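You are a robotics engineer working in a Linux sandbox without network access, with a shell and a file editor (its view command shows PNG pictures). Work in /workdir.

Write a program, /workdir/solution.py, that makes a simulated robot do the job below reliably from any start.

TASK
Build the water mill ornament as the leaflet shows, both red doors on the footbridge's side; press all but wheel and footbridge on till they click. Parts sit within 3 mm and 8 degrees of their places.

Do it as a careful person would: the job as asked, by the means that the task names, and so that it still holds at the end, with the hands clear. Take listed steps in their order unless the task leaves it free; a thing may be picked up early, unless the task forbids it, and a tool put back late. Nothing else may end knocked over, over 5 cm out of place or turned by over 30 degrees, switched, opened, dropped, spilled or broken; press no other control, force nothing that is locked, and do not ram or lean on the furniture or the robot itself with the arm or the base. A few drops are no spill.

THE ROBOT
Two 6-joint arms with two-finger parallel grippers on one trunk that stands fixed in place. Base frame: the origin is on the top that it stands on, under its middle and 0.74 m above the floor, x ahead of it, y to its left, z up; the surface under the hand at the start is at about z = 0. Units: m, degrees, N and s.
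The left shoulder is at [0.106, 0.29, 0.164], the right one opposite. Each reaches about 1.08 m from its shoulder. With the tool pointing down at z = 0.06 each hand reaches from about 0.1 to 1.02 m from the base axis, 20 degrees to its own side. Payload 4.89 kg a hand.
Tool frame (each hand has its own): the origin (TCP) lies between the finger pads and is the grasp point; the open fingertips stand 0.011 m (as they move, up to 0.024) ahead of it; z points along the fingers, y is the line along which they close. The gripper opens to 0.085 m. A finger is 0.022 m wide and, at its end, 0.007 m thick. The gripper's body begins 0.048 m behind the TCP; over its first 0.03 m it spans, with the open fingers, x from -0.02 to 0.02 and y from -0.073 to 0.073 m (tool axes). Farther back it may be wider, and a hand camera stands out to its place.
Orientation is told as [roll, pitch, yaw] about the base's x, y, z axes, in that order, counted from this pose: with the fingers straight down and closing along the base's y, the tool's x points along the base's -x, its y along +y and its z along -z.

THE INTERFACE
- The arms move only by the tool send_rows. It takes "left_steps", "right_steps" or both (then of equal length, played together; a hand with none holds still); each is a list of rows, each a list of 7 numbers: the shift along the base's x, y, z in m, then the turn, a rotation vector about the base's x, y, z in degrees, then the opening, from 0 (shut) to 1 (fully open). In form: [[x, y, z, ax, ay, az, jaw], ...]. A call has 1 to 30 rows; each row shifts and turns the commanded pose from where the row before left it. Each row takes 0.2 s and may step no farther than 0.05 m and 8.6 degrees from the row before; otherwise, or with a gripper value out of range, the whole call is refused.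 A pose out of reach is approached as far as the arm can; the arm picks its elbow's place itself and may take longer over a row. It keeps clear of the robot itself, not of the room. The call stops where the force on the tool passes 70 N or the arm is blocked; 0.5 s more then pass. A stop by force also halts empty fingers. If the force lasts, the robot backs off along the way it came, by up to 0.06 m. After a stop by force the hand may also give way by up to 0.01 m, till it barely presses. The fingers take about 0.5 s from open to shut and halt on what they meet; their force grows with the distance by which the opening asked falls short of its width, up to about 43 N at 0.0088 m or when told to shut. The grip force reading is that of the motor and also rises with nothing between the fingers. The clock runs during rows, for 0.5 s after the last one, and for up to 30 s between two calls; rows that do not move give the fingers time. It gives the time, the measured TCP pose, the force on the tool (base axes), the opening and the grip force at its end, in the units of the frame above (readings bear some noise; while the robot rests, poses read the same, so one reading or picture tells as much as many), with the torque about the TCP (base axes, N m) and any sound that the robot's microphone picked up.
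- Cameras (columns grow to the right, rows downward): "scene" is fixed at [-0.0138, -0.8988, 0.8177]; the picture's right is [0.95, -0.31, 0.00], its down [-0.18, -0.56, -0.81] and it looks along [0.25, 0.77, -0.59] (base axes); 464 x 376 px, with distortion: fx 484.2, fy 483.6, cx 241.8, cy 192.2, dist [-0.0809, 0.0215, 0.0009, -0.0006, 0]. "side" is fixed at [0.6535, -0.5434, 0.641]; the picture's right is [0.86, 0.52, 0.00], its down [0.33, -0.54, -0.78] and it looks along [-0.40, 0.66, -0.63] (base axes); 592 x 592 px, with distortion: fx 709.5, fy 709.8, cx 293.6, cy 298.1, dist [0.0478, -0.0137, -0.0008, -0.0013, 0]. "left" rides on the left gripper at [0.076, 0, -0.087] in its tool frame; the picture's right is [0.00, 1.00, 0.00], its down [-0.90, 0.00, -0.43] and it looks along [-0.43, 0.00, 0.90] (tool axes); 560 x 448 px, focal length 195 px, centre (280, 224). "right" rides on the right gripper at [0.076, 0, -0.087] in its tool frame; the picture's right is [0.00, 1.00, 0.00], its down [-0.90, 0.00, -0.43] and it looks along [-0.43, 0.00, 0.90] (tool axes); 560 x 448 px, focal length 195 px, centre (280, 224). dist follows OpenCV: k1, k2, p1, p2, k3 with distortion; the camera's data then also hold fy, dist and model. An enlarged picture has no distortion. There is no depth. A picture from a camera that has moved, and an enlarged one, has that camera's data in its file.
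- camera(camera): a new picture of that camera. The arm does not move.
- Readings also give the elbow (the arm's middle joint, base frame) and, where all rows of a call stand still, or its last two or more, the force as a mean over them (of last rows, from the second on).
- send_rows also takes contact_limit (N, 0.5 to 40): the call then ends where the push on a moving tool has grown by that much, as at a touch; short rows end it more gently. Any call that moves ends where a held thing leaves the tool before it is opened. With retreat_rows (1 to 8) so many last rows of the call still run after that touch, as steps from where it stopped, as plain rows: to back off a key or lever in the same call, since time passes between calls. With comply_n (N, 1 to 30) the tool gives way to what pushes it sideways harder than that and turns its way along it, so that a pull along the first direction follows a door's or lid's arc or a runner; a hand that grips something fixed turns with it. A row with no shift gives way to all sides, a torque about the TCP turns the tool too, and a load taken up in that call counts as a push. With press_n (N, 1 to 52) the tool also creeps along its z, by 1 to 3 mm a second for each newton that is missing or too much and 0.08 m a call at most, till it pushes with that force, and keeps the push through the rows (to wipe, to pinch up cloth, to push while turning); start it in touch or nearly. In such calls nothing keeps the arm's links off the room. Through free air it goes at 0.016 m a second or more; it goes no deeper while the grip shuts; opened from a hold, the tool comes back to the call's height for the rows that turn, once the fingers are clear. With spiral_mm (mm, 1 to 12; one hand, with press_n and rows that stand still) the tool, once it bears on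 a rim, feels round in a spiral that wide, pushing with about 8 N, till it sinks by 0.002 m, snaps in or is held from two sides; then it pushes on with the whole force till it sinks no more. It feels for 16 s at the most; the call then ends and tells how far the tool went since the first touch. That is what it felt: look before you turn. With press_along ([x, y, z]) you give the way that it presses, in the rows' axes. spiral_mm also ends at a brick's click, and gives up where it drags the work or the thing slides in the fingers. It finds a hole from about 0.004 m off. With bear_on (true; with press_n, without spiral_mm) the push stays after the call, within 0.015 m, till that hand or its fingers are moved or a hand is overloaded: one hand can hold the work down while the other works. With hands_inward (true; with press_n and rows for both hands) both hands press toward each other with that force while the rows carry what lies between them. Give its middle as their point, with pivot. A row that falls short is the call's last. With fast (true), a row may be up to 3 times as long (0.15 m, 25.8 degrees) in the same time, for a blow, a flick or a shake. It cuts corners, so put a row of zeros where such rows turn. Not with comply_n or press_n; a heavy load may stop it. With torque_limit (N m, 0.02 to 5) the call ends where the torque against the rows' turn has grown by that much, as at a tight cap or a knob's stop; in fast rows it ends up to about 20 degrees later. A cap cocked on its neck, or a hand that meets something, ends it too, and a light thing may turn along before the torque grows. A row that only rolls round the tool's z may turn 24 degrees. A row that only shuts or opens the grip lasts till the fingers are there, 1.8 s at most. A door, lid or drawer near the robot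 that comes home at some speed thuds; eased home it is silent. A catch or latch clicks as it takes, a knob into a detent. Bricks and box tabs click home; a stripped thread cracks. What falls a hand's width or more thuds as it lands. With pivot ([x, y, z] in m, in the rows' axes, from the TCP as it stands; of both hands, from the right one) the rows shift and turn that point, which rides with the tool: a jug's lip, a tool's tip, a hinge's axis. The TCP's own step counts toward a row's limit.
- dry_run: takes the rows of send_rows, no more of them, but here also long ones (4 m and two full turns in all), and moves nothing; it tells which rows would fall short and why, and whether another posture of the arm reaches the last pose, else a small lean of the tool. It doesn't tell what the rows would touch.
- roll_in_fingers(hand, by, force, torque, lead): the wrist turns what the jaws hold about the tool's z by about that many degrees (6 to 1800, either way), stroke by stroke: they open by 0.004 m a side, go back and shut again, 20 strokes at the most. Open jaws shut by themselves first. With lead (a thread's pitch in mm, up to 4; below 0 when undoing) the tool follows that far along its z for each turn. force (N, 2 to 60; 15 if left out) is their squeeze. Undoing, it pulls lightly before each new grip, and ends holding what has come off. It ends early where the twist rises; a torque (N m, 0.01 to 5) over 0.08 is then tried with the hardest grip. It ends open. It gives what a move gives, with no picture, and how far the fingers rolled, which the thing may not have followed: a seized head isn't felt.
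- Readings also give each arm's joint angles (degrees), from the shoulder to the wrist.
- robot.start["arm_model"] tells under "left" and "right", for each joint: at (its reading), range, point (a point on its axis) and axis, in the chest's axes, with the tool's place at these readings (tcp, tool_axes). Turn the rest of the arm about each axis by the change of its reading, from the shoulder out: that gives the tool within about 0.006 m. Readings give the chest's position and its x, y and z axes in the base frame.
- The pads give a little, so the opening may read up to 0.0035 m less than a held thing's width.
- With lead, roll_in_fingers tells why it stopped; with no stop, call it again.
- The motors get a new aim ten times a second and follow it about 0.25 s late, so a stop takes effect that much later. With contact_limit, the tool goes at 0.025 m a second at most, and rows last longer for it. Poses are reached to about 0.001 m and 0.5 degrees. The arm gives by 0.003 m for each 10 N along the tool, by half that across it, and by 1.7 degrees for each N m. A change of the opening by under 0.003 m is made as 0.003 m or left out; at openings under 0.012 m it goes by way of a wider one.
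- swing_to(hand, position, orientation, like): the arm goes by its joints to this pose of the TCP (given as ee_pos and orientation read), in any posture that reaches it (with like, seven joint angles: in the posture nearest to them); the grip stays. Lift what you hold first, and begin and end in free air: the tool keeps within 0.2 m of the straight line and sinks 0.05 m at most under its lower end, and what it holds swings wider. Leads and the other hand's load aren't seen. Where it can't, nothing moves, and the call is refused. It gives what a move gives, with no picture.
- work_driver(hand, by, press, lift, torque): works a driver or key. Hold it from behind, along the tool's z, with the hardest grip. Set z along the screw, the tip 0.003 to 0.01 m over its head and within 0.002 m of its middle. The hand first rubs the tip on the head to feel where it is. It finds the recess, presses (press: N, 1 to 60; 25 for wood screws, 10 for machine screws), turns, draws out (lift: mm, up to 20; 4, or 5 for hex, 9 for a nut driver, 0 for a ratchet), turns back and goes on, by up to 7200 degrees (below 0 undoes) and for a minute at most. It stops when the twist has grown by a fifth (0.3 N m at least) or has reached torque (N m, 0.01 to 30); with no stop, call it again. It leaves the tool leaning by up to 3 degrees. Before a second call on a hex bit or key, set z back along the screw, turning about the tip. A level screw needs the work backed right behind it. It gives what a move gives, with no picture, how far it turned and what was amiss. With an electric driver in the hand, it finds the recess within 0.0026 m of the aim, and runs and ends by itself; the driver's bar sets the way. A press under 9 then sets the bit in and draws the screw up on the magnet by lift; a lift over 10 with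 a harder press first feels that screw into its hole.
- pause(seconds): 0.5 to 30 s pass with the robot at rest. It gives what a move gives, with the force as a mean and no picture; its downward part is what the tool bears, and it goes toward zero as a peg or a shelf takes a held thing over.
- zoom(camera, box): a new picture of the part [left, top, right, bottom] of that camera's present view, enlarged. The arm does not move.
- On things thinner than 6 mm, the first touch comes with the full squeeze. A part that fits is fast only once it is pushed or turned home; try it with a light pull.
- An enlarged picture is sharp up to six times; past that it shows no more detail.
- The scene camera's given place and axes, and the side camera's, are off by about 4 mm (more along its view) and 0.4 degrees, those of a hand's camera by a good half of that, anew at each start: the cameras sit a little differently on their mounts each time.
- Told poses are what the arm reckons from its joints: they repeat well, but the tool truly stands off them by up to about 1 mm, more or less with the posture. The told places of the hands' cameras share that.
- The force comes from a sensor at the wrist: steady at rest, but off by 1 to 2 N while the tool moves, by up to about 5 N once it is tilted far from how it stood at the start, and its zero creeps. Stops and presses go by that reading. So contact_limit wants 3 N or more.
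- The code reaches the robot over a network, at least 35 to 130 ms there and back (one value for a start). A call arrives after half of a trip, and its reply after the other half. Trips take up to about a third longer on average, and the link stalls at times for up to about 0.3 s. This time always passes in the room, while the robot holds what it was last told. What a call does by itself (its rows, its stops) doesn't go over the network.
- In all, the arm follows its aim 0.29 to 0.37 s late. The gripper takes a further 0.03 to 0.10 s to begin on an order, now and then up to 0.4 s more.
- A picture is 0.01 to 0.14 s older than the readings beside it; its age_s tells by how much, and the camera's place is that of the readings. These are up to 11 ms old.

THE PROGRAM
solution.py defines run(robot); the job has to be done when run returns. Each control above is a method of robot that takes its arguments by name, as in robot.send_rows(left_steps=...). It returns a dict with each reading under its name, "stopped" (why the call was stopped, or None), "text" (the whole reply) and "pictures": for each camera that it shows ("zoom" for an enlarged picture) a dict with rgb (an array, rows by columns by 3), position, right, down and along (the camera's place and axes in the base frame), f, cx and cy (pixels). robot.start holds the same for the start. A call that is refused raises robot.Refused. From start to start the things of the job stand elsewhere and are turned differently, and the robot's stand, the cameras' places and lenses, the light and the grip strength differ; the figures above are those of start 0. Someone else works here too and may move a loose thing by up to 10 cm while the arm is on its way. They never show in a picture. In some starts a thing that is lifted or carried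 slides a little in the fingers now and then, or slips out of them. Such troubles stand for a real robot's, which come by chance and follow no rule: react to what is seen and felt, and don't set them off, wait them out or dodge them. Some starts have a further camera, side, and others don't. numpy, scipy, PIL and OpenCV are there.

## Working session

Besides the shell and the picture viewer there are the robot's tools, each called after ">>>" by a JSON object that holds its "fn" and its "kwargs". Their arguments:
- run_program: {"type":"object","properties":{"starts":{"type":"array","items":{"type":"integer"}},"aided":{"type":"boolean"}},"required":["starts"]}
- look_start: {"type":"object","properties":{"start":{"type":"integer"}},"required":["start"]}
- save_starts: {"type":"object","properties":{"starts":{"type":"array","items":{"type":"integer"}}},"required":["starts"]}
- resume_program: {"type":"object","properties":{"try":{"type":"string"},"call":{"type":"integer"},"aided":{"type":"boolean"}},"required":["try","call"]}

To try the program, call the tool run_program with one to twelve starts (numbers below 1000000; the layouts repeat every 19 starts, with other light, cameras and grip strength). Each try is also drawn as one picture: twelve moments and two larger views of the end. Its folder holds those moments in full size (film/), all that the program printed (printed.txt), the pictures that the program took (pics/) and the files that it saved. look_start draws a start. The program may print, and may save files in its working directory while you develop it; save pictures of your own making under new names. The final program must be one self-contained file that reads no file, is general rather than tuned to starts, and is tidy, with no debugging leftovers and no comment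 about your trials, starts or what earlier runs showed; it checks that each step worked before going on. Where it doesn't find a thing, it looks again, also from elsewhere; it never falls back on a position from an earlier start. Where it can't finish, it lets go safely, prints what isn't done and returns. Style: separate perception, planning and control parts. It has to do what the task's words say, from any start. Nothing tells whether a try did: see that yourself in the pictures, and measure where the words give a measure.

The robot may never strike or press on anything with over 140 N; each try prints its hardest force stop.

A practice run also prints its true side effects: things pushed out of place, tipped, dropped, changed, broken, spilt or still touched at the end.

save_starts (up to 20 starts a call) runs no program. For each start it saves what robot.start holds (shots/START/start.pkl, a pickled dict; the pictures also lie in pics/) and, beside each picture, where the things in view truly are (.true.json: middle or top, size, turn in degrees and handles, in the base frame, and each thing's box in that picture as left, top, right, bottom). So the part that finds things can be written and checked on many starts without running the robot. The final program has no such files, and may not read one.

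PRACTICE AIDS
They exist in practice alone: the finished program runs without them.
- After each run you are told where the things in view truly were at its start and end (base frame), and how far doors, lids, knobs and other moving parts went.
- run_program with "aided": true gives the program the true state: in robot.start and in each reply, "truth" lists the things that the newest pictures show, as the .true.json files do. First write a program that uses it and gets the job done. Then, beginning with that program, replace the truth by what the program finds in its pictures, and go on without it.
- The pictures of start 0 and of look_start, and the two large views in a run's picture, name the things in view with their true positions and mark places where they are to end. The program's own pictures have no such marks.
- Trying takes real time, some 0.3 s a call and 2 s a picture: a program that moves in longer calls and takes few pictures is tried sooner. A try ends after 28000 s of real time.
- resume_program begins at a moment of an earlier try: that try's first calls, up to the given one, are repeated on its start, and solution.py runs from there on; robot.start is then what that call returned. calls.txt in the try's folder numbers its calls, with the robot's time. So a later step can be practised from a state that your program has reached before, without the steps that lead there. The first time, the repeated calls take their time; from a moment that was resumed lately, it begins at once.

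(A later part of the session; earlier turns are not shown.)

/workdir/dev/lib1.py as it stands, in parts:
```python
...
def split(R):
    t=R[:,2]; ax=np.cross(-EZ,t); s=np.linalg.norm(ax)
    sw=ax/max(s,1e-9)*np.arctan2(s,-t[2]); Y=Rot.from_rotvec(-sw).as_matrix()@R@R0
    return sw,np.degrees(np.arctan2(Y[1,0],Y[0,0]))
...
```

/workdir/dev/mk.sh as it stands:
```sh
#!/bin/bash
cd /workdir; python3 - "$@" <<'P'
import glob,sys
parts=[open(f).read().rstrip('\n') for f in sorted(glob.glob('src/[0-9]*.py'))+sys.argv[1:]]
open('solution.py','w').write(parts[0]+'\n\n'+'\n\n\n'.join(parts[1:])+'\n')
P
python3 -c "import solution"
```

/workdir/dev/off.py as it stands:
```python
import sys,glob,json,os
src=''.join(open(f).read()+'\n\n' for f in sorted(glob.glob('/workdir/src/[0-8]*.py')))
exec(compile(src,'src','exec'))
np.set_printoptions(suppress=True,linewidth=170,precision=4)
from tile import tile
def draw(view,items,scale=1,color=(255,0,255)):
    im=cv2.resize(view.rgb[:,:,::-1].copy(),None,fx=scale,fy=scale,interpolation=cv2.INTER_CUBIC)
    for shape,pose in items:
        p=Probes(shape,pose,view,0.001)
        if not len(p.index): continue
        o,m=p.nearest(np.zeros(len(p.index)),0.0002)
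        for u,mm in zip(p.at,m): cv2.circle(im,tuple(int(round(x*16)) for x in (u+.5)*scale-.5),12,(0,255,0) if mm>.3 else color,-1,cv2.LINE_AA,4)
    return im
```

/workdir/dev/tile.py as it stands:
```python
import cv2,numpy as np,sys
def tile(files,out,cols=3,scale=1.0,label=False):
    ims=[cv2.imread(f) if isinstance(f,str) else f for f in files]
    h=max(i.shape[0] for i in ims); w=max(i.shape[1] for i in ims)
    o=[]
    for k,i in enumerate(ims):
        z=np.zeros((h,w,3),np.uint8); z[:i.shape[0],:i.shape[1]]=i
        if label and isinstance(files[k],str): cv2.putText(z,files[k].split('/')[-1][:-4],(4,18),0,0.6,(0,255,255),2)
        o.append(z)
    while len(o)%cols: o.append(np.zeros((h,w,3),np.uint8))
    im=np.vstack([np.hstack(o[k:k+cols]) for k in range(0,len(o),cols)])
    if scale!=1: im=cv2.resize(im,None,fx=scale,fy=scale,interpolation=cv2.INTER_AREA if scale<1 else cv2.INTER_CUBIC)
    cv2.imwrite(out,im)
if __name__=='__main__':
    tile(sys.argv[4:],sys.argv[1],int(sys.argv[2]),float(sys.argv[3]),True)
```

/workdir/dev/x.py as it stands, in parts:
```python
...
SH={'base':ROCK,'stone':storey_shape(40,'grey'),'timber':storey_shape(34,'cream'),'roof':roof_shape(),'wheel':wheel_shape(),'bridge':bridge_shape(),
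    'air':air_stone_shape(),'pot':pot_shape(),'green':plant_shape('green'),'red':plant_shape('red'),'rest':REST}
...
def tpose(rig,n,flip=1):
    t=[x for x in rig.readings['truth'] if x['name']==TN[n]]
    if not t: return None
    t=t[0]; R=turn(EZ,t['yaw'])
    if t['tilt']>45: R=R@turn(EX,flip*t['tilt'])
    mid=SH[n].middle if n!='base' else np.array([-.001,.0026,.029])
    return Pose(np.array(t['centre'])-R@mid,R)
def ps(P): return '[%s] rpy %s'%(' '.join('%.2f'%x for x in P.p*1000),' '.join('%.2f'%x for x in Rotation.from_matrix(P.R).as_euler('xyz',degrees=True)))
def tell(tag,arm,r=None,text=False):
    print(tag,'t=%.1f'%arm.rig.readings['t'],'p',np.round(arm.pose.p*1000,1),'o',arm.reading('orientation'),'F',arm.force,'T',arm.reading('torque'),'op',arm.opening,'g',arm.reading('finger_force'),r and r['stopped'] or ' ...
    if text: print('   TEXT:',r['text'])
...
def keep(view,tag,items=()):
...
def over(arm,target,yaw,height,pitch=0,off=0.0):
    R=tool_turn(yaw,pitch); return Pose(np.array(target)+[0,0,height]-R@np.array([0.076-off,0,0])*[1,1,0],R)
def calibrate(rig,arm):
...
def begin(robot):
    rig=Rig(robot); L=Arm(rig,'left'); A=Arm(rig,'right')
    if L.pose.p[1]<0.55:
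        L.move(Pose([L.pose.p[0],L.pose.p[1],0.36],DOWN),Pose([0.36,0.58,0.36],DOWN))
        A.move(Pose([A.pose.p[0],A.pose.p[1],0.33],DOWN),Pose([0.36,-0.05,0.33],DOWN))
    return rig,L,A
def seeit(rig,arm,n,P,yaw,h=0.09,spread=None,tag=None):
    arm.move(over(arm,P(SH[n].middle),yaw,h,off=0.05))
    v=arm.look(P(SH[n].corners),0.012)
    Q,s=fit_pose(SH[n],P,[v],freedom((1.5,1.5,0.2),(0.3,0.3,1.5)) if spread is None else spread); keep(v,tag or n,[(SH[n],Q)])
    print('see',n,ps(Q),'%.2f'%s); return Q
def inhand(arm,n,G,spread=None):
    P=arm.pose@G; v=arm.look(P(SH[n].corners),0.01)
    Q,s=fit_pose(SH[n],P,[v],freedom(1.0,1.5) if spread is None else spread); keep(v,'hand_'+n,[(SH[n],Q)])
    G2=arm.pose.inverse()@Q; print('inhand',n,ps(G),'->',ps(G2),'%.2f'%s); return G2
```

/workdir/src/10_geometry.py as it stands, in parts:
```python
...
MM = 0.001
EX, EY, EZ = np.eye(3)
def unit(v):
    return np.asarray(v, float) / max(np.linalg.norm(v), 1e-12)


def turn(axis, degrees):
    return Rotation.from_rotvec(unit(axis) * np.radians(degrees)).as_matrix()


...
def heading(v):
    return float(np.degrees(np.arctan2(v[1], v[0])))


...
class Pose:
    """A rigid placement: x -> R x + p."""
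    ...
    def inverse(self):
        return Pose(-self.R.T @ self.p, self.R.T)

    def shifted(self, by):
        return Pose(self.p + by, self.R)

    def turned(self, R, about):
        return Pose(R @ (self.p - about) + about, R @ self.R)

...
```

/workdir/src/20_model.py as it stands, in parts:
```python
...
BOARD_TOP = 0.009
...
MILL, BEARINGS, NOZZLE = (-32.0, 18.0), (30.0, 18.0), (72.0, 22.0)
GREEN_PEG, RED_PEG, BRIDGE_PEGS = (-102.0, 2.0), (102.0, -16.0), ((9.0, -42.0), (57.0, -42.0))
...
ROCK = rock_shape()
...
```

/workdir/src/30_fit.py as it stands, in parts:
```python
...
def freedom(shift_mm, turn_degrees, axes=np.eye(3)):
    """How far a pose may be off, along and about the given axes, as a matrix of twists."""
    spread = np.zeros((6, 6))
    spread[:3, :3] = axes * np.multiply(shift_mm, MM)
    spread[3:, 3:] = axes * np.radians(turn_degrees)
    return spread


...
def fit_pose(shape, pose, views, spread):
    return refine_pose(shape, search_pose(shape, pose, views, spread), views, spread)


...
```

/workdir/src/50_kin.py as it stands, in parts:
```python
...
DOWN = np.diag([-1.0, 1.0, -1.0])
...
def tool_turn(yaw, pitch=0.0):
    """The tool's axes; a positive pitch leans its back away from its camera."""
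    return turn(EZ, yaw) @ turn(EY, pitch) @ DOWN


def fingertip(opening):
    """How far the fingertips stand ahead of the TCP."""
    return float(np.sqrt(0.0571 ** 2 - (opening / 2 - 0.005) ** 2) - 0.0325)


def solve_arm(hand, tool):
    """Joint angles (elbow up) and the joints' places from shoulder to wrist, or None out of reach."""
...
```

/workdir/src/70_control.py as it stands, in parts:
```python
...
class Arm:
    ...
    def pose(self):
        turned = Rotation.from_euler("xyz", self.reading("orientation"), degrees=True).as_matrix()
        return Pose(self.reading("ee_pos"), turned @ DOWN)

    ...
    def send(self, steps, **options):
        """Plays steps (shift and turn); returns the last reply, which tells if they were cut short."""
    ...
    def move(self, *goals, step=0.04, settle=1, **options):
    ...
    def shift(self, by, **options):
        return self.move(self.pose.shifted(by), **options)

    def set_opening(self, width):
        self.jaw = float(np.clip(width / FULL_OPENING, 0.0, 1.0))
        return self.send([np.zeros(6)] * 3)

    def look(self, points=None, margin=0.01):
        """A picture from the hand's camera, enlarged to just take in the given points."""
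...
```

>>> {"fn": "run_program", "kwargs": {"starts": [2], "aided": true}}

```text
start 2: the program ran to its end; ended at 87 s after 47 calls; force stops 0; side effects: none; picture: runs/006_start2/film.png
truly, at the start (base frame, m): ornament rock base middle [0.304, 0.051, 0.038], turned -90.0 degrees; mill wheel middle [0.284, -0.148, 0.047], turned -90.0 degrees; footbridge middle [0.384, -0.153, 0.019], turned -90.0 degrees; air stone middle [0.492, 0.094, 0.016], turned -145.0 degrees; stone mill storey middle [0.353, 0.281, 0.032], turned -174.0 degrees; timbered mill storey middle [0.436, 0.254, 0.029], turned -46.0 degrees; mill roof middle [0.434, 0.168, 0.03], turned -90.0 degrees; chimney pot middle [0.342, -0.143, 0.016], turned 102.0 degrees; green plastic plant middle [0.472, -0.032, 0.015], turned 37.0 degrees; red plastic plant middle [0.448, -0.078, 0.015], turned -2.0 degrees; orange towel middle [0.439, 0.519, 0.022], its own corners [[0.529, 0.53, 0.003], [0.446, 0.619, 0.003], [0.355, 0.63, 0.022], [0.358, 0.391, 0.005]], 30% lying open; water mill leaflet middle [0.645, 0.056, 0.133], turned -90.0 degrees; wooden wheel rest middle [0.284, -0.148, 0.031], turned -90.0 degrees; blue project board middle [0.354, 0.052, 0.005], turned -90.0 degrees
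truly, at the end (base frame, m): ornament rock base middle [0.235, 0.051, 0.038], turned -55.0 degrees; mill wheel middle [0.284, -0.148, 0.047], turned -90.0 degrees; footbridge middle [0.384, -0.153, 0.019], turned -90.0 degrees; air stone middle [0.492, 0.094, 0.016], turned -145.0 degrees; stone mill storey middle [0.233, 0.087, 0.05], turned -55.0 degrees; timbered mill storey middle [0.436, 0.254, 0.029], turned -46.0 degrees; mill roof middle [0.434, 0.168, 0.03], turned -90.0 degrees; chimney pot middle [0.342, -0.142, 0.016], turned 100.0 degrees; green plastic plant middle [0.472, -0.032, 0.015], turned 37.0 degrees; red plastic plant middle [0.448, -0.078, 0.015], turned -2.0 degrees; blue project board middle [0.354, 0.053, 0.005], turned -90.0 degrees; wooden wheel rest middle [0.284, -0.148, 0.031], turned -90.0 degrees; orange towel middle [0.439, 0.519, 0.022], its own corners [[0.529, 0.53, 0.003], [0.446, 0.619, 0.003], [0.355, 0.63, 0.022], [0.358, 0.391, 0.005]], 30% lying open; water mill leaflet middle [0.645, 0.056, 0.133], turned -90.0 degrees
 angles: [48.3, 21.6, 0.0, 110.0, 132.1, 89.2, -42.0]
right_elbow: [0.1589, -0.2979, 0.5589]
right joints allow a turn about the tool's z of: [210.0, -130.0]
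chest position: [-0.0002, -0.0, 0.164]
chest axes: [[1.0, 0.0, 0.0005], [0.0, 1.0, 0.0001], [-0.0005, -0.0001, 1.0]]
['stopped', 'text', 't', 'left_ee_pos', 'left_orientation', 'left_contact_force', 'left_mean force', 'left_torque', 'left_opening', 'left_finger_force', 'left_joint angles', 'left_elbow', 'right_ee_pos', 'right_orientation', 'right_contact_force', 'right_mean force', 'right_torque', 'right_opening', 'right_finger_force', 'right_joint angles', 'right_elbow', "right joints allow a turn about the tool's z of", 'chest position', 'chest axes', 'truth', 'pictures']
see stone [325.08 83.53 26.67] rpy 0.07 0.58 -89.58 0.66
rel [-33.08 19.08 17.44] rpy -0.02 0.29 0.33
post t=74.0 p [309.1  21.2  61. ] o [0.1, -0.2, -89.9] F [0.  0.3 0.6] T [-0.03, -0.02, 0.02] op 0.0155 g 0.1 
shut t=75.5 p [309.4  21.1  61.2] o [0.1, -0.1, -90.0] F [ 1.7 -0.1  0.8] T [0.0, -0.02, -0.08] op 0.0048 g 47.6 
lift t=78.0 p [309.2  21.1  76.2] o [0.2, -0.2, -89.9] F [ 0.4 -0.7 -9.4] T [-0.18, 0.04, 0.02] op 0.0048 g 47.5 
   TEXT: t: 78.0
left_ee_pos: [0.3599, 0.5794, 0.36]
left_orientation: [-0.1, 0.0, 0.0]
left_contact_force: [-0.1, -0.8, -0.5]
left_mean force: [0.1, -0.33, -0.31]
left_torque: [0.12, 0.0, 0.02]
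left_opening: 0.0853
left_finger_force: 0.0
left_joint angles: [-51.2, -24.5, 0.0, 107.0, 82.4, 90.0, -51.2]
left_elbow: [-0.0449, 0.2781, 0.5509]
right_ee_pos: [0.3092, 0.0211, 0.0762]
right_orientation: [0.2, -0.2, -89.9]
right_contact_force: [0.4, -0.7, -9.4]
right_mean force: [-0.04, -0.18, -9.89]
right_torque: [-0.18, 0.04, 0.02]
right_opening: 0.0048
right_finger_force: 47.5
right_joint angles: [45.3, 13.0, 0.0, 118.6, 131.5, 90.3, 135.2]
right_elbow: [0.122, -0.3471, 0.578]
right joints allow a turn about the tool's z of: [40.0, -310.0]
chest position: [-0.0001, -0.0, 0.164]
chest axes: [[1.0, 0.0, -0.0001], [0.0, 1.0, 0.0], [0.0001, 0.0, 1.0]]
base lifted [306.72 48.23 20.69] rpy 0.24 -5.05 -89.75 0.48769428985783125
moved t=80.8 p [255.5  28.5  76. ] o [0.0, -0.1, -55.1] F [ 0.7  0.1 -9. ] T [-0.15, -0.06, 0.02] op 0.0048 g 47.3 
down t=83.4 p [256.7  27.7  62.6] o [0.2, 1.0, -55.2] F [ 0.2  0.3 -8.8] T [-0.24, -0.22, 0.0] op 0.0048 g 46.7 stopped in row 9 (right hand): the force on the tool changed by as much as was asked; the commanded pose now lies on the row's line, as far along as the tool got
```

```bash
cd /workdir; grep -v -E "^(left_|right_(ee|ori|con|tor|ope|fin|joi|elb)|right joints|chest)" runs/006_start2/printed.txt | cut -c1-400 | head -70; ls runs/006_start2 | head -40
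```

```text
['stopped', 'text', 't', 'left_ee_pos', 'left_orientation', 'left_contact_force', 'left_torque', 'left_opening', 'left_finger_force', 'left_joint angles', 'left_elbow', 'right_ee_pos', 'right_orientation', 'right_contact_force', 'right_torque', 'right_opening', 'right_finger_force', 'right_joint angles', 'right_elbow', 'chest position', 'chest axes', 'truth', 'pictures', 'arm_model']
mount [75.54 -0.66 -89.44] rpy -25.50 -0.00 90.00 -> [75.64 -1.89 -85.75] rpy -25.52 -0.03 90.05
base [305.97 50.91 9.00] rpy -0.03 0.11 -89.89
  view [306.12 51.02 8.93] rpy -0.17 0.15 -89.92 0.52
  view [305.96 50.92 8.99] rpy -0.08 0.23 -89.85 0.55
  view [305.99 50.76 8.78] rpy -0.11 0.24 -89.89 0.55
  view [305.69 51.03 9.25] rpy -0.15 0.23 -89.94 0.54
see stone [353.01 282.14 8.95] rpy -0.27 -0.39 -174.02 0.60
down t=35.2 p [353.  282.   44.5] o [0.0, -0.3, 6.1] F [0.  0.3 0.4] T [-0.04, -0.01, 0.0] op 0.0659 g 0.0 
shut t=36.8 p [353.3 281.9  45.3] o [0.0, -0.3, 6.1] F [0.6 0.  0.3] T [0.01, 0.08, 0.0] op 0.05 g 48.0 
   TEXT: t: 36.8
right_mean force: [0.24, 0.04, 0.78]
lift t=38.7 p [353.1 281.7 144.9] o [0.0, -0.3, 6.1] F [ 0.4  0.3 -1. ] T [-0.03, 0.04, 0.0] op 0.05 g 48.5 
inhand stone [0.46 0.27 36.35] rpy 179.73 0.69 0.12 -> [0.72 0.48 35.81] rpy 179.72 0.55 -0.14 0.52
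base again [306.08 50.51 9.03] rpy 0.09 0.29 -89.91 0.4719739708710596
inhand stone [0.72 0.48 35.81] rpy 179.72 0.55 -0.14 -> [0.19 0.14 36.10] rpy -179.80 0.23 0.08 0.57
above t=44.3 p [323.9  81.8  71.9] o [0.0, -0.4, 90.3] F [ 0.4  0.4 -0.5] T [-0.02, 0.05, 0.0] op 0.05 g 47.4 
target [324.2089  82.3149  63.326 ]
touch t=46.9 p [324.5  82.3  64.5] o [0.5, -0.5, 90.3] F [0.  0.5 1.2] T [-0.03, -0.02, 0.0] op 0.05 g 48.6 stopped in row 10 (right hand): the force on the tool changed by as much as was asked; the commanded pose now lies on the row's line, as far along as the tool got
   TEXT: t: 46.9
stopped in row 10 (right hand): the force on the tool changed by as much as was asked; the commanded pose now lies on the row's line, as far along as the tool got
press5 t=48.6 p [324.8  82.6  64.4] o [0.4, -0.5, 90.3] F [-0.2  0.4  2.7] T [-0.06, -0.07, 0.01] op 0.05 g 48.4 
   TEXT: t: 48.6
right_mean force: [-0.19, -0.11, 3.36]
press10 t=50.4 p [325.   82.5  64.3] o [0.3, -0.7, 90.3] F [-1.1  0.4  7.6] T [0.06, -0.08, 0.01] op 0.05 g 48.3 
   TEXT: t: 50.4
right_mean force: [-1.15, -0.48, 8.1]
press15 t=52.1 p [324.7  82.8  64.2] o [0.2, -0.7, 90.3] F [-1.6 -0.4 12.8] T [0.02, -0.08, 0.02] op 0.05 g 48.3 
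   TEXT: t: 52.1
right_mean force: [-0.59, -2.26, 13.83]
press20 t=53.8 p [324.8  82.8  64.1] o [0.1, -0.7, 90.3] F [-0.7 -1.4 19.1] T [-0.07, -0.04, 0.01] op 0.05 g 49.0 
   TEXT: t: 53.8
right_mean force: [-1.45, -2.01, 18.62]
press25 t=55.5 p [325.1  82.6  64.1] o [0.3, -0.7, 90.3] F [-3.3 -2.4 24.5] T [-0.08, 0.05, 0.02] op 0.05 g 48.5 
   TEXT: t: 55.5
right_mean force: [-3.26, -2.34, 23.67]
press30 t=57.2 p [325.   82.8  64. ] o [0.2, -0.7, 90.3] F [-2.8 -3.3 29.6] T [-0.13, -0.02, 0.02] op 0.05 g 48.5 
   TEXT: t: 57.2
right_mean force: [-2.66, -3.35, 28.44]
press40 t=58.9 p [324.8  82.6  62.9] o [0.2, -0.7, 90.3] F [-6.8 -9.1 38.1] T [-0.09, 0.08, 0.03] op 0.05 g 48.2 
   TEXT: t: 58.9
right_mean force: [-6.25, -8.36, 37.21]
heard: snap
press50 t=60.6 p [324.7  83.5  58. ] o [0.2, -0.9, 90.3] F [-7.7 -6.5 43.8] T [-0.08, 0.15, -0.03] op 0.05 g 48.9 
   TEXT: t: 60.6
right_mean force: [-7.73, -7.6, 42.97]
['stopped', 'text', 't', 'left_ee_pos', 'left_orientation', 'left_contact_force', 'left_mean force', 'left_torque', 'left_opening', 'left_finger_force', 'left_joint angles', 'left_elbow', 'right_ee_pos', 'right_orientation', 'right_contact_force', 'right_mean force', 'right_torque', 'right_opening', 'right_finger_force', 'right_joint angles', 'right_elbow', "right joints allow a turn about the too
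see stone [325.08 83.53 26.67] rpy 0.07 0.58 -89.58 0.66
rel [-33.08 19.08 17.44] rpy -0.02 0.29 0.33
post t=74.0 p [309.1  21.2  61. ] o [0.1, -0.2, -89.9] F [0.  0.3 0.6] T [-0.03, -0.02, 0.02] op 0.0155 g 0.1 
shut t=75.5 p [309.4  21.1  61.2] o [0.1, -0.1, -90.0] F [ 1.7 -0.1  0.8] T [0.0, -0.02, -0.08] op 0.0048 g 47.6 
lift t=78.0 p [309.2  21.1  76.2] o [0.2, -0.2, -89.9] F [ 0.4 -0.7 -9.4] T [-0.18, 0.04, 0.02] op 0.0048 g 47.5 
   TEXT: t: 78.0
right_mean force: [-0.04, -0.18, -9.89]
base lifted [306.72 48.23 20.69] rpy 0.24 -5.05 -89.75 0.48769428985783125
moved t=80.8 p [255.5  28.5  76. ] o [0.0, -0.1, -55.1] F [ 0.7  0.1 -9. ] T [-0.15, -0.06, 0.02] op 0.0048 g 47.3 
down t=83.4 p [256.7  27.7  62.6] o [0.2, 1.0, -55.2] F [ 0.2  0.3 -8.8] T [-0.24, -0.22, 0.0] op 0.0048 g 46.7 stopped in row 9 (right hand): the force on the tool changed by as much as was asked; the commanded pose now lies on the row's line, as far along as the tool got
calls.txt
film
film.png
pics
printed.txt
solution.py
v001_cal.jpg
v001_cal.pkl
v002_cal.jpg
v002_cal.pkl
v003_cal.jpg
v003_cal.pkl
v004_cal.jpg
v004_cal.pkl
v005_stone.jpg
v005_stone.pkl
v006_hand_stone.jpg
v006_hand_stone.pkl
v007_hover.jpg
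v007_hover.pkl
v008_hand_stone.jpg
v008_hand_stone.pkl
v009_stone.jpg
v009_stone.pkl
v010_lifted.jpg
v010_lifted.pkl
```

```bash
cd /workdir; cat >> dev/x.py <<'P'
def heard(r): return [l for l in r['text'].split('\n') if not l.startswith(('left_','right_','right joints','left joints','chest','t:','stopped in'))]
def rgrasp(n,theta,flip,up,zc=None,m=1.0):
    """tool pose in part frame; up = unit vector (part frame) toward which the hand leans"""
    r={'air':7,'pot':6.9}.get(n,9.5); th=np.radians(theta)
    a=-(np.sin(th)*up+np.cos(th)*EZ); c=np.cross(EZ,up)*flip
    R=np.c_[np.cross(c,a),c,a]
    uc=-r+m+11*np.cos(th) if theta>20 else 0
    if zc is None: zc=1.5+11*np.sin(th)
    return Pose((uc*up+zc*EZ)*MM-a*fingertip(2*r*MM),R)
def lying(rig,A,n,P0=None):
    best=[]
    c=(P0 or tpose(rig,n))(SH[n].middle)
    A.move(over(A,c,0,0.09,off=0.05)); v=A.look(np.array([c]),0.05 if n in('red','green') else 0.025)
    for fl in (1,-1):
        P=tpose(rig,n,fl)
        Q,s=fit_pose(SH[n],P,[v],freedom((1.5,1.5,0.2),(0.5,0.5,2))); best.append((s,fl,Q))
    print(n,[(round(s,2),fl) for s,fl,Q in best]); s,fl,Q=max(best,key=lambda x:x[0]); keep(v,n,[(SH[n],Q)]); print('lying',ps(Q),Q.R[:,2])
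    return Q
def upof(P): u=P.R.T@EZ; u[2]=0; return unit(u)
def grab(A,n,P,g,w):
    T=P@g; A.set_opening(w)
    A.move(Pose([*A.pose.p[:2],max(A.pose.p[2],0.15)],A.pose.R),Pose([T.p[0],T.p[1],0.15],T.R),T.shifted([0,0,0.02]),settle=2)
    r=A.move(T,step=0.004,contact_limit=5,settle=2); tell('at',A,r); print('  target',T.p*1000)
    r=A.set_opening(0); tell('shut',A,r)
    r=A.shift([0,0,0.06],step=0.015,settle=2); tell('lift',A,r)
    return inhand(A,n,g.inverse())
def put(A,n,G,goal,w,extra=0.002):
    T=goal@G.inverse()
    A.move(Pose([*A.pose.p[:2],max(A.pose.p[2],0.15)],A.pose.R),Pose([T.p[0],T.p[1],0.15],T.R),T.shifted([0,0,0.02]),settle=2)
    G=inhand(A,n,G); T=goal@G.inverse()
    A.move(T.shifted([0,0,0.006]),settle=2)
    r=A.move(T.shifted([0,0,-extra]),step=0.001,contact_limit=3,settle=1); tell('put',A,r); print('  target',T.p*1000)
    A.set_opening(w); A.shift([0,0,0.08],step=0.015)
def ramp(A,fs,**kw):
    for f in fs:
        r=A.send([np.zeros(6)]*4,press_n=f,press_along=[0,0,-1],**kw); tell('press%d'%f,A,r)
        if heard(r): print('  ',heard(r))
        if 'snap' in r['text']: return True
def insert(A,n,G,B,local):
    T=B@local@G.inverse()
    A.move(Pose([*A.pose.p[:2],max(A.pose.p[2],0.17)],A.pose.R),Pose([T.p[0],T.p[1],0.17],T.R),T.shifted([0,0,0.03]),settle=2)
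    v=A.look(B(ROCK.corners)); v.screens.append((SH[n],A.pose@G)); B2,s=fit_pose(ROCK,B,[v],freedom((1,1,0.5),(0.2,0.2,0.5))); keep(v,'hover',[(ROCK,B2)]); print('base again',ps(B2),s)
    G=inhand(A,n,G); T=B2@local@G.inverse()
    r=A.move(T.shifted([0,0,0.012]),settle=3); tell('above',A,r); print('  target',T.p*1000)
    r=A.move(T.shifted([0,0,-0.002]),step=0.001,contact_limit=4); tell('touch',A,r)
    keep(A.look(np.array([B2(local.p)]),0.03),'touch',[(ROCK,B2),(SH[n],A.pose@G)])
    return B2
P
cat > dev/e2.py <<'P'
def run(robot):
    rig,L,A=begin(robot)
    B=calibrate(rig,A)
    A.move(Pose([0.32,-0.1,0.22],DOWN)); A.look()
    P=lying(rig,A,'air'); up=upof(P)
    g=rgrasp('air',90,1,up,zc=11)
    G=grab(A,'air',P,g,0.03)
    goal=Pose([0.32,-0.08,BOARD_TOP+0.007],turn(EZ,-90-heading(P.R[:,2]))@P.R)
    put(A,'air',G,goal,0.024)
    P=seeit(rig,A,'air',goal,0); up=upof(P)
    gs=[rgrasp('air',45,f,up) for f in (1,-1)]; g=min(gs,key=lambda g:(P@g).R[2,0])
    G=grab(A,'air',P,g,0.026)
    local=Pose([NOZZLE[0]*MM,NOZZLE[1]*MM,0.018],turn(EZ,0-heading(up)))
    B=insert(A,'air',G,B,local)
    ramp(A,(5,8,12,16,20,25,30,35))
    A.set_opening(0.022); A.shift([0,0,0.1],step=0.015)
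    P=seeit(rig,A,'air',B@local,0,spread=freedom(1.5,2)); print('rel',ps(B.inverse()@P))
    A.move(Pose([0.35,0.0,0.22],DOWN)); A.set_opening(0.08); A.look()
    P=lying(rig,A,'green'); up=upof(P); print('up',up); up=np.array([0,np.sign(up[1]),0.])
    g=rgrasp('green',98,1,up,zc=9,m=2.5)
    G=grab(A,'green',P,g,0.034)
    goal=P.turned(turn(EZ,-90-heading(P.R[:,2])),P.p); goal.p[:2]=[0.335,0.03]
    put(A,'green',G,goal,0.03)
    P=seeit(rig,A,'green',goal,0)
    gs=[rgrasp('green',52,f,up) for f in (1,-1)]; g=min(gs,key=lambda g:(P@g).R[2,0])
    G=grab(A,'green',P,g,0.03)
    goal=Pose([0.335,0.03,BOARD_TOP],turn(EZ,90-heading(up)))
    put(A,'green',G,goal,0.032)
    P=seeit(rig,A,'green',goal,0,h=0.12)
    gs=[rgrasp('green',0,f,EX,zc=3) for f in (1,-1)]; 
    local=Pose([GREEN_PEG[0]*MM,GREEN_PEG[1]*MM,0.018])
    g=min(gs,key=lambda g:g.R[0,0])
    G=grab(A,'green',P,g,0.034)
    B=insert(A,'green',G,B,local)
    ramp(A,(5,8,12,16,20,25,30,35))
    A.set_opening(0.03); A.shift([0,0,0.1],step=0.015)
    P=seeit(rig,A,'green',B@local,0,h=0.13,spread=freedom(1.5,2)); print('rel',ps(B.inverse()@P))
P
bash dev/mk.sh dev/x.py dev/e2.py
```

```text
(no output)
```

>>> {"fn": "run_program", "kwargs": {"starts": [18], "aided": true}}

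```text
start 18: the program crashed; ended at 69 s after 36 calls; force stops 0; side effects: wm stone is still touched; picture: runs/007_start18/film.png
truly, at the start (base frame, m): ornament rock base middle [0.22, -0.001, 0.038], turned -90.0 degrees; mill wheel middle [0.2, -0.2, 0.047], turned -90.0 degrees; footbridge middle [0.312, -0.216, 0.019], turned 2.0 degrees; air stone middle [0.317, -0.141, 0.016], turned 142.0 degrees; stone mill storey middle [0.164, 0.229, 0.032], turned -59.0 degrees; timbered mill storey middle [0.317, 0.204, 0.029], turned -62.0 degrees; mill roof middle [0.397, 0.109, 0.03], turned 3.0 degrees; chimney pot middle [0.393, -0.066, 0.016], turned -113.0 degrees; green plastic plant middle [0.357, 0.013, 0.015], turned 92.0 degrees; red plastic plant middle [0.398, -0.155, 0.015], turned 79.0 degrees; water mill leaflet middle [0.548, 0.013, 0.133], turned -91.0 degrees
truly, at the end (base frame, m): ornament rock base middle [0.22, -0.001, 0.038], turned -90.0 degrees; mill wheel middle [0.2, -0.2, 0.047], turned -90.0 degrees; footbridge middle [0.312, -0.216, 0.019], turned 2.0 degrees; air stone middle [0.319, -0.09, 0.075], turned 179.0 degrees; stone mill storey middle [0.164, 0.229, 0.032], turned -59.0 degrees; timbered mill storey middle [0.317, 0.204, 0.029], turned -62.0 degrees; mill roof middle [0.397, 0.109, 0.03], turned 3.0 degrees; chimney pot middle [0.393, -0.066, 0.016], turned -113.0 degrees; green plastic plant middle [0.357, 0.013, 0.015], turned 92.0 degrees; red plastic plant middle [0.398, -0.155, 0.015], turned 79.0 degrees; blue project board middle [0.27, 0.0, 0.005], turned -90.0 degrees; wooden wheel rest middle [0.2, -0.2, 0.031], turned -90.0 degrees; water mill leaflet middle [0.548, 0.013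, 0.133], turned -91.0 degrees; orange towel middle [0.339, 0.469, 0.022], its own corners [[0.429, 0.48, 0.003], [0.346, 0.569, 0.003], [0.255, 0.58, 0.022], [0.258, 0.341, 0.005]], 30% lying open
py -0.10 -0.10 -90.06 0.44
  view [221.92 -2.43 9.19] rpy -0.10 -0.20 -90.04 0.48
  view [222.27 -2.56 9.02] rpy -0.02 -0.18 -90.06 0.46
  view [221.92 -2.60 8.98] rpy -0.15 -0.10 -90.16 0.49
air [(0.42, 1), (0.53, -1)]
lying [323.87 -133.10 16.02] rpy -89.98 0.78 141.95 [-0.6164 -0.7874  0.0004]
at t=37.9 p [ 317.5 -141.3   34. ] o [-0.2, 0.2, 51.8] F [-0.2 -0.8  0.4] T [0.09, -0.04, 0.0] op 0.0304 g 0.1 
  target [ 317.0902 -141.7576   34.5901]
shut t=39.4 p [ 317.5 -141.3   34. ] o [-0.2, 0.2, 51.8] F [-0.3 -0.8  0.3] T [0.09, -0.05, 0.01] op 0.0136 g 38.4 
lift t=41.3 p [ 317.1 -141.7   93.8] o [-0.2, 0.2, 51.8] F [ 0.6 -0.2 -1. ] T [0.02, 0.08, -0.03] op 0.0136 g 37.9 
inhand air [-11.00 -0.00 18.56] rpy 90.00 -0.78 90.00 -> [-10.19 0.02 18.02] rpy 90.01 -1.42 90.00 0.44
inhand air [-10.19 0.02 18.02] rpy 90.01 -1.42 90.00 -> [-10.39 0.04 18.30] rpy 89.94 -1.10 89.93 0.46
put t=48.9 p [319.8 -90.2  34.1] o [0.2, 0.0, 89.8] F [-0.4 -0.6 -0.1] T [0.09, -0.03, 0.0] op 0.0136 g 37.4 stopped in row 10 (right hand): the force on the tool changed by as much as was asked; the commanded pose now lies on the row's line, as far along as the tool got
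  target [320.1341 -90.3606  34.3098]
see air [318.90 -79.52 16.14] rpy -89.99 0.81 179.80 0.51
at t=65.2 p [ 319.4 -105.7   35. ] o [-0.2, -44.7, 89.9] F [-0.2 -3.7 -1.9] T [0.45, -0.07, 0.04] op 0.0244 g 0.0 
  target [ 318.8054 -106.1622   35.2906]
shut t=66.8 p [ 319.4 -105.8   35.1] o [-0.2, -44.7, 89.9] F [-1.3 -4.6  0.6] T [0.33, -0.04, 0.04] op 0.0136 g 37.9 
lift t=68.6 p [ 319.  -106.1   94.6] o [-0.2, -44.7, 89.9] F [ 0.  -3.7 -2.6] T [0.53, -0.03, 0.06] op 0.0136 g 37.8 
inhand air [-5.30 0.00 32.38] rpy 135.00 -0.57 89.43 -> [-5.01 -0.51 32.06] rpy 133.10 -2.37 90.13 0.49
Traceback (most recent call last):
  File "solution.py", line 742, in run
    B=insert(A,'air',G,B,local)
  File "solution.py", line 720, in insert
    A.move(Pose([*A.pose.p[:2],max(A.pose.p[2],0.17)],A.pose.R),Pose([T.p[0],T.p[1],0.17],T.R),T.shifted([0,0,0.03]),settle=2)
    ~~~~~~^^^^^^^^^^^^^^^^^^^^^^^^^^^^^^^^^^^^^^^^^^^^^^^^^^^^^^^^^^^^^^^^^^^^^^^^^^^^^^^^^^^^^^^^^^^^^^^^^^^^^^^^^^^^^^^^^^^^
  File "solution.py", line 589, in move
    raise Setback("a pose is out of reach")
<run_path>.Setback: a pose is out of reach
```

```bash
cd /workdir/dev; cat > k1.py <<'P'
from off import *
for p in ([0.244,-0.074,0.05],[0.244,-0.074,0.17],[0.22,0.1,0.05],[0.35,0.0,0.04],[0.2,-0.2,0.05]):
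    print(p)
    for pitch in (45,-45):
        out=[]
        for az in range(0,360,30):   # azimuth of lean (where the hand's back is)
            yaw=az if pitch>0 else az+180
            R=tool_turn(yaw,pitch); s=solve_arm('right',Pose(p,R))
            out.append('%4d:'%az+('  none   ' if s is None else '%4d/%4d'%(s[0][4],s[0][5])))
        print('  pitch',pitch,' '.join(out))
R=tool_turn(0,45); print(R)
P
python3 k1.py; cd ..; python3 dev/tile.py view/a.png 3 1 runs/007_start18/v00[5-9]*.jpg runs/007_start18/v010*.jpg
```

```text
[0.244, -0.074, 0.05]
  pitch 45    0:  70/  21   30:  84/   5   60:  98/  -8   90: 113/ -25  120: 126/ -47  150: 134/ -79  180: 129/-123  210:  none     240:  none     270:  none     300:  47/  66  330:  57/  39
  pitch -45    0:  70/-158   30:  84/-174   60:  98/ 171   90: 113/ 154  120: 126/ 132  150: 134/ 100  180: 129/  56  210:  none     240:  none     270:  none     300:  47/-113  330:  57/-140
[0.244, -0.074, 0.17]
  pitch 45    0:  70/  21   30:  84/   5   60:  98/  -8   90: 113/ -25  120: 126/ -47  150: 134/ -79  180: 129/-123  210: 105/-164  240:  none     270:  46/ 106  300:  47/  66  330:  57/  39
  pitch -45    0:  70/-158   30:  84/-174   60:  98/ 171   90: 113/ 154  120: 126/ 132  150: 134/ 100  180: 129/  56  210: 105/  15  240:  none     270:  46/ -73  300:  47/-113  330:  57/-140
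[0.22, 0.1, 0.05]
  pitch 45    0:  60/  35   30:  74/  15   60:  90/   0   90: 106/ -17  120: 121/ -38  150: 132/ -67  180: 133/-109  210: 117/-148  240:  88/ 178  270:  59/ 144  300:  45/ 102  330:  48/  62
  pitch -45    0:  60/-144   30:  74/-164   60:  90/ 179   90: 106/ 162  120: 121/ 141  150: 132/ 112  180: 133/  70  210: 117/  31  240:  88/  -1  270:  59/ -35  300:  45/ -77  330:  48/-117
[0.35, 0.0, 0.04]
  pitch 45    0:  69/  22   30:  84/   5   60: 100/ -10   90: 115/ -28  120: 128/ -53  150: 134/ -90  180: 126/-133  210: 100/-168  240:  69/ 157  270:  48/ 117  300:  46/  74  330:  55/  43
  pitch -45    0:  69/-157   30:  84/-174   60: 100/ 169   90: 115/ 151  120: 128/ 126  150: 134/  89  180: 126/  46  210: 100/  11  240:  69/ -22  270:  48/ -62  300:  46/-105  330:  55/-136
[0.2, -0.2, 0.05]
  pitch 45    0:  79/  10   30:  91/  -1   60: 103/ -14   90: 116/ -29  120: 127/ -50  150: 134/ -82  180:  none     210:  none     240:  none     270:  none     300:  61/  33  330:  69/  22
  pitch -45    0:  79/-169   30:  91/ 178   60: 103/ 165   90: 116/ 150  120: 127/ 129  150: 134/  97  180:  none     210:  none     240:  none     270:  none     300:  61/-146  330:  69/-157
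[[-0.7071  0.     -0.7071]
 [ 0.      1.      0.    ]
 [ 0.7071  0.     -0.7071]][ WARN:0@0.017] global loadsave.cpp:275 findDecoder imread_('runs/007_start18/v010*.jpg'): can't open/read file: check file path/integrity
Traceback (most recent call last):
  File "/workdir/dev/tile.py", line 15, in <module>
    tile(sys.argv[4:],sys.argv[1],int(sys.argv[2]),float(sys.argv[3]),True)
    ~~~~^^^^^^^^^^^^^^^^^^^^^^^^^^^^^^^^^^^^^^^^^^^^^^^^^^^^^^^^^^^^^^^^^^^
  File "/workdir/dev/tile.py", line 4, in tile
    h=max(i.shape[0] for i in ims); w=max(i.shape[1] for i in ims)
  File "/workdir/dev/tile.py", line 4, in <genexpr>
    h=max(i.shape[0] for i in ims); w=max(i.shape[1] for i in ims)
          ^^^^^^^
AttributeError: 'NoneType' object has no attribute 'shape'
```

View /workdir/view/a.png

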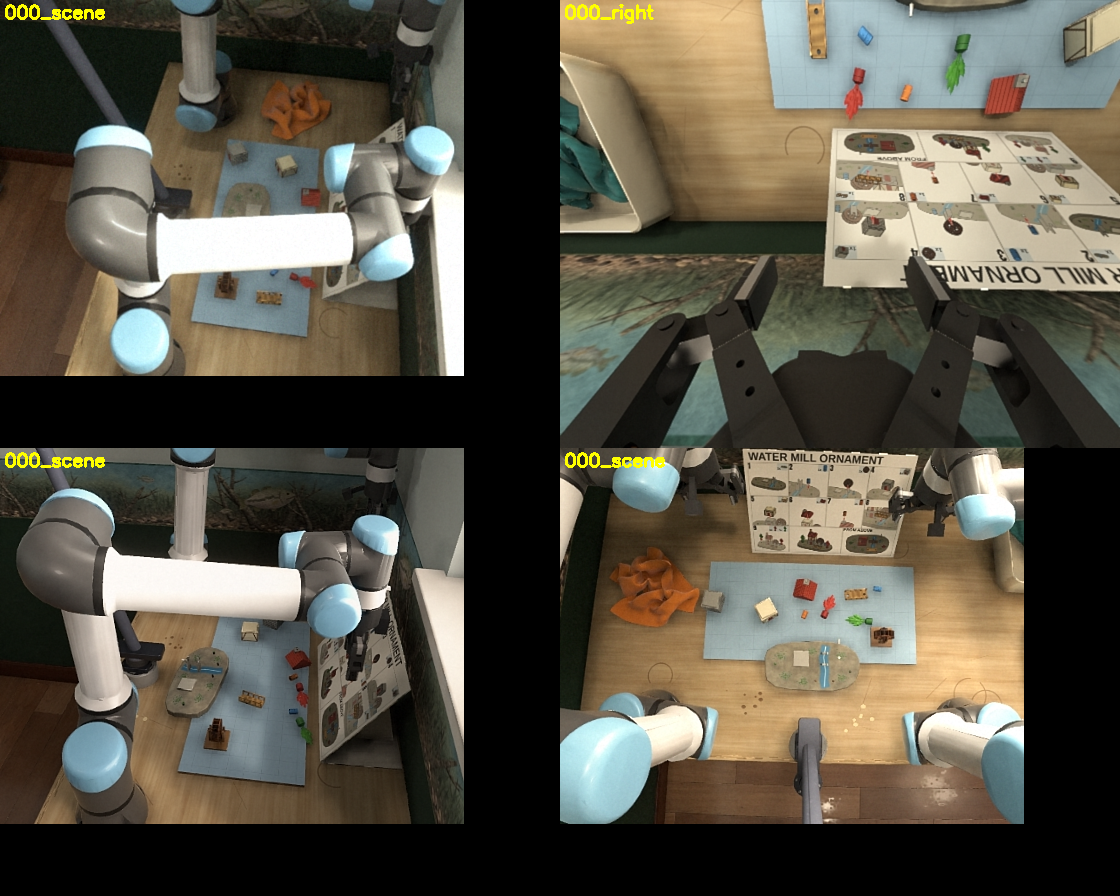

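```bash
cd /workdir; rm -f view/a.png; sed -i 's/turn(EZ,0-heading(up))/turn(EZ,180-heading(up))/' dev/e2.py; sed -i 's/^def tile(/def tile(/; s/    ims=\[cv2.imread/    import os\n    if os.path.exists(out): os.remove(out)\n    ims=[cv2.imread/' dev/tile.py; bash dev/mk.sh dev/x.py dev/e2.py
```

```text
(no output)
```

>>> {"fn": "run_program", "kwargs": {"starts": [18], "aided": true}}

```text
start 18: the program ran to its end; ended at 204 s after 112 calls; force stops 0; side effects: none; picture: runs/008_start18/film.png
truly, at the start (base frame, m): ornament rock base middle [0.22, -0.001, 0.038], turned -90.0 degrees; mill wheel middle [0.2, -0.2, 0.047], turned -90.0 degrees; footbridge middle [0.312, -0.216, 0.019], turned 2.0 degrees; air stone middle [0.317, -0.141, 0.016], turned 142.0 degrees; stone mill storey middle [0.164, 0.229, 0.032], turned -59.0 degrees; timbered mill storey middle [0.317, 0.204, 0.029], turned -62.0 degrees; mill roof middle [0.397, 0.109, 0.03], turned 3.0 degrees; chimney pot middle [0.393, -0.066, 0.016], turned -113.0 degrees; green plastic plant middle [0.357, 0.013, 0.015], turned 92.0 degrees; red plastic plant middle [0.398, -0.155, 0.015], turned 79.0 degrees; water mill leaflet middle [0.548, 0.013, 0.133], turned -91.0 degrees
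truly, at the end (base frame, m): ornament rock base middle [0.221, 0.0, 0.038], turned -90.0 degrees; mill wheel middle [0.2, -0.2, 0.047], turned -90.0 degrees; footbridge middle [0.312, -0.216, 0.019], turned 2.0 degrees; air stone middle [0.239, -0.087, 0.034], turned 162.0 degrees; stone mill storey middle [0.164, 0.229, 0.032], turned -59.0 degrees; timbered mill storey middle [0.317, 0.204, 0.029], turned -62.0 degrees; mill roof middle [0.397, 0.109, 0.03], turned 3.0 degrees; chimney pot middle [0.393, -0.065, 0.016], turned -113.0 degrees; green plastic plant middle [0.316, -0.014, 0.015], turned -169.0 degrees; red plastic plant middle [0.398, -0.155, 0.015], turned 79.0 degrees; blue project board middle [0.27, 0.001, 0.005], turned -90.0 degrees; water mill leaflet middle [0.548, 0.013, 0.133], turned -91.0 degrees; orange towel middle [0.339, 0.469, 0.022], its own corners [[0.429, 0.48, 0.003], [0.346, 0.569, 0.003], [0.255, 0.58, 0.022], [0.258, 0.341, 0.005]], 30% lying open; wooden wheel rest middle [0.2, -0.2, 0.031], turned -90.0 degrees
2.96] rpy -127.92 -1.55 -87.80 0.51
put t=157.0 p [334.3  49.3  36.3] o [1.2, 52.2, 93.6] F [ 0.8  4.7 -1. ] T [-0.45, 0.01, -0.2] op 0.0188 g 37.8 
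  target [334.5322  49.2347  37.942 ]
see green [331.13 29.49 8.75] rpy 0.53 -0.17 -2.56 0.08
at t=170.6 p [331.6  28.9  46.5] o [0.5, -0.2, -2.7] F [-0.6  0.1  0. ] T [-0.01, -0.06, 0.0] op 0.0344 g 0.1 stopped in row 4 (right hand): the force on the tool changed by as much as was asked; the commanded pose now lies on the row's line, as far along as the tool got
  target [331.036   29.2438  36.1715]
shut t=172.1 p [331.4  28.9  46.5] o [0.5, -0.2, -2.7] F [-0.4 -0.5  0.3] T [0.08, -0.07, 0.0] op 0.0 g 30.9 
lift t=174.0 p [331.1  29.4 106.9] o [0.5, -0.2, -2.7] F [-0.1 -0.9 -1.5] T [0.13, -0.03, -0.01] op 0.0 g 30.6 
inhand green [0.00 0.00 27.42] rpy 180.00 0.00 180.00 -> [-0.26 -1.48 24.51] rpy 176.57 -0.23 179.13 0.00
base again [221.35 0.24 9.90] rpy 0.64 0.02 -90.46 0.29260880855217175
inhand green [-0.26 -1.48 24.51] rpy 176.57 -0.23 179.13 -> [-2.76 3.33 26.67] rpy 179.69 0.90 178.85 0.00
above t=180.7 p [220.7 104.9  66.5] o [1.1, 1.1, -91.5] F [-0.8 -0.4  0.4] T [0.05, -0.11, 0.01] op 0.0 g 30.9 
  target [220.2579 104.6432  54.5973]
touch t=183.3 p [220.2 104.9  59.6] o [1.1, 1.1, -91.5] F [-0.7 -0.1 -0.3] T [0.03, -0.11, 0.01] op 0.0 g 30.7 stopped in row 10 (right hand): the force on the tool changed by as much as was asked; the commanded pose now lies on the row's line, as far along as the tool got
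press5 t=184.9 p [220.2 104.9  59.6] o [1.2, 1.0, -91.5] F [-2.1 -1.9  6.5] T [-0.06, -0.13, 0.0] op 0.0 g 30.6 
press8 t=186.4 p [220.2 105.   59.6] o [1.2, 1.0, -91.5] F [-2.2 -2.2  6.8] T [-0.05, -0.13, 0.01] op 0.0 g 30.2 
press12 t=187.9 p [220.2 105.   59.5] o [1.2, 1.0, -91.5] F [-2.7 -3.4 11.8] T [-0.09, -0.1, 0.01] op 0.0 g 30.6 
press16 t=189.4 p [220.2 105.   59.5] o [1.2, 1.0, -91.5] F [-3.1 -4.1 14.5] T [-0.13, -0.11, -0.02] op 0.0 g 30.6 
press20 t=190.9 p [220.4 105.1  59.5] o [0.9, 0.8, -91.5] F [-4.1 -5.8 21.7] T [-0.19, -0.14, 0.0] op 0.0 g 30.2 
press25 t=192.4 p [220.4 105.2  59.4] o [0.9, 0.7, -91.5] F [-4.9 -7.2 26.8] T [-0.24, -0.1, 0.0] op 0.0 g 30.3 
press30 t=193.9 p [220.4 105.2  59.4] o [1.0, 0.7, -91.5] F [-5.4 -7.5 29.5] T [-0.27, -0.12, -0.01] op 0.0 g 30.1 
press35 t=195.4 p [220.4 105.3  59.4] o [1.0, 0.7, -91.5] F [-5.9 -8.5 34.5] T [-0.32, -0.1, -0.01] op 0.0 g 30.9 
see green [224.85 107.38 27.53] rpy 2.71 0.86 -89.09 0.13
rel [-107.17 2.84 17.57] rpy 2.07 0.86 1.36
```

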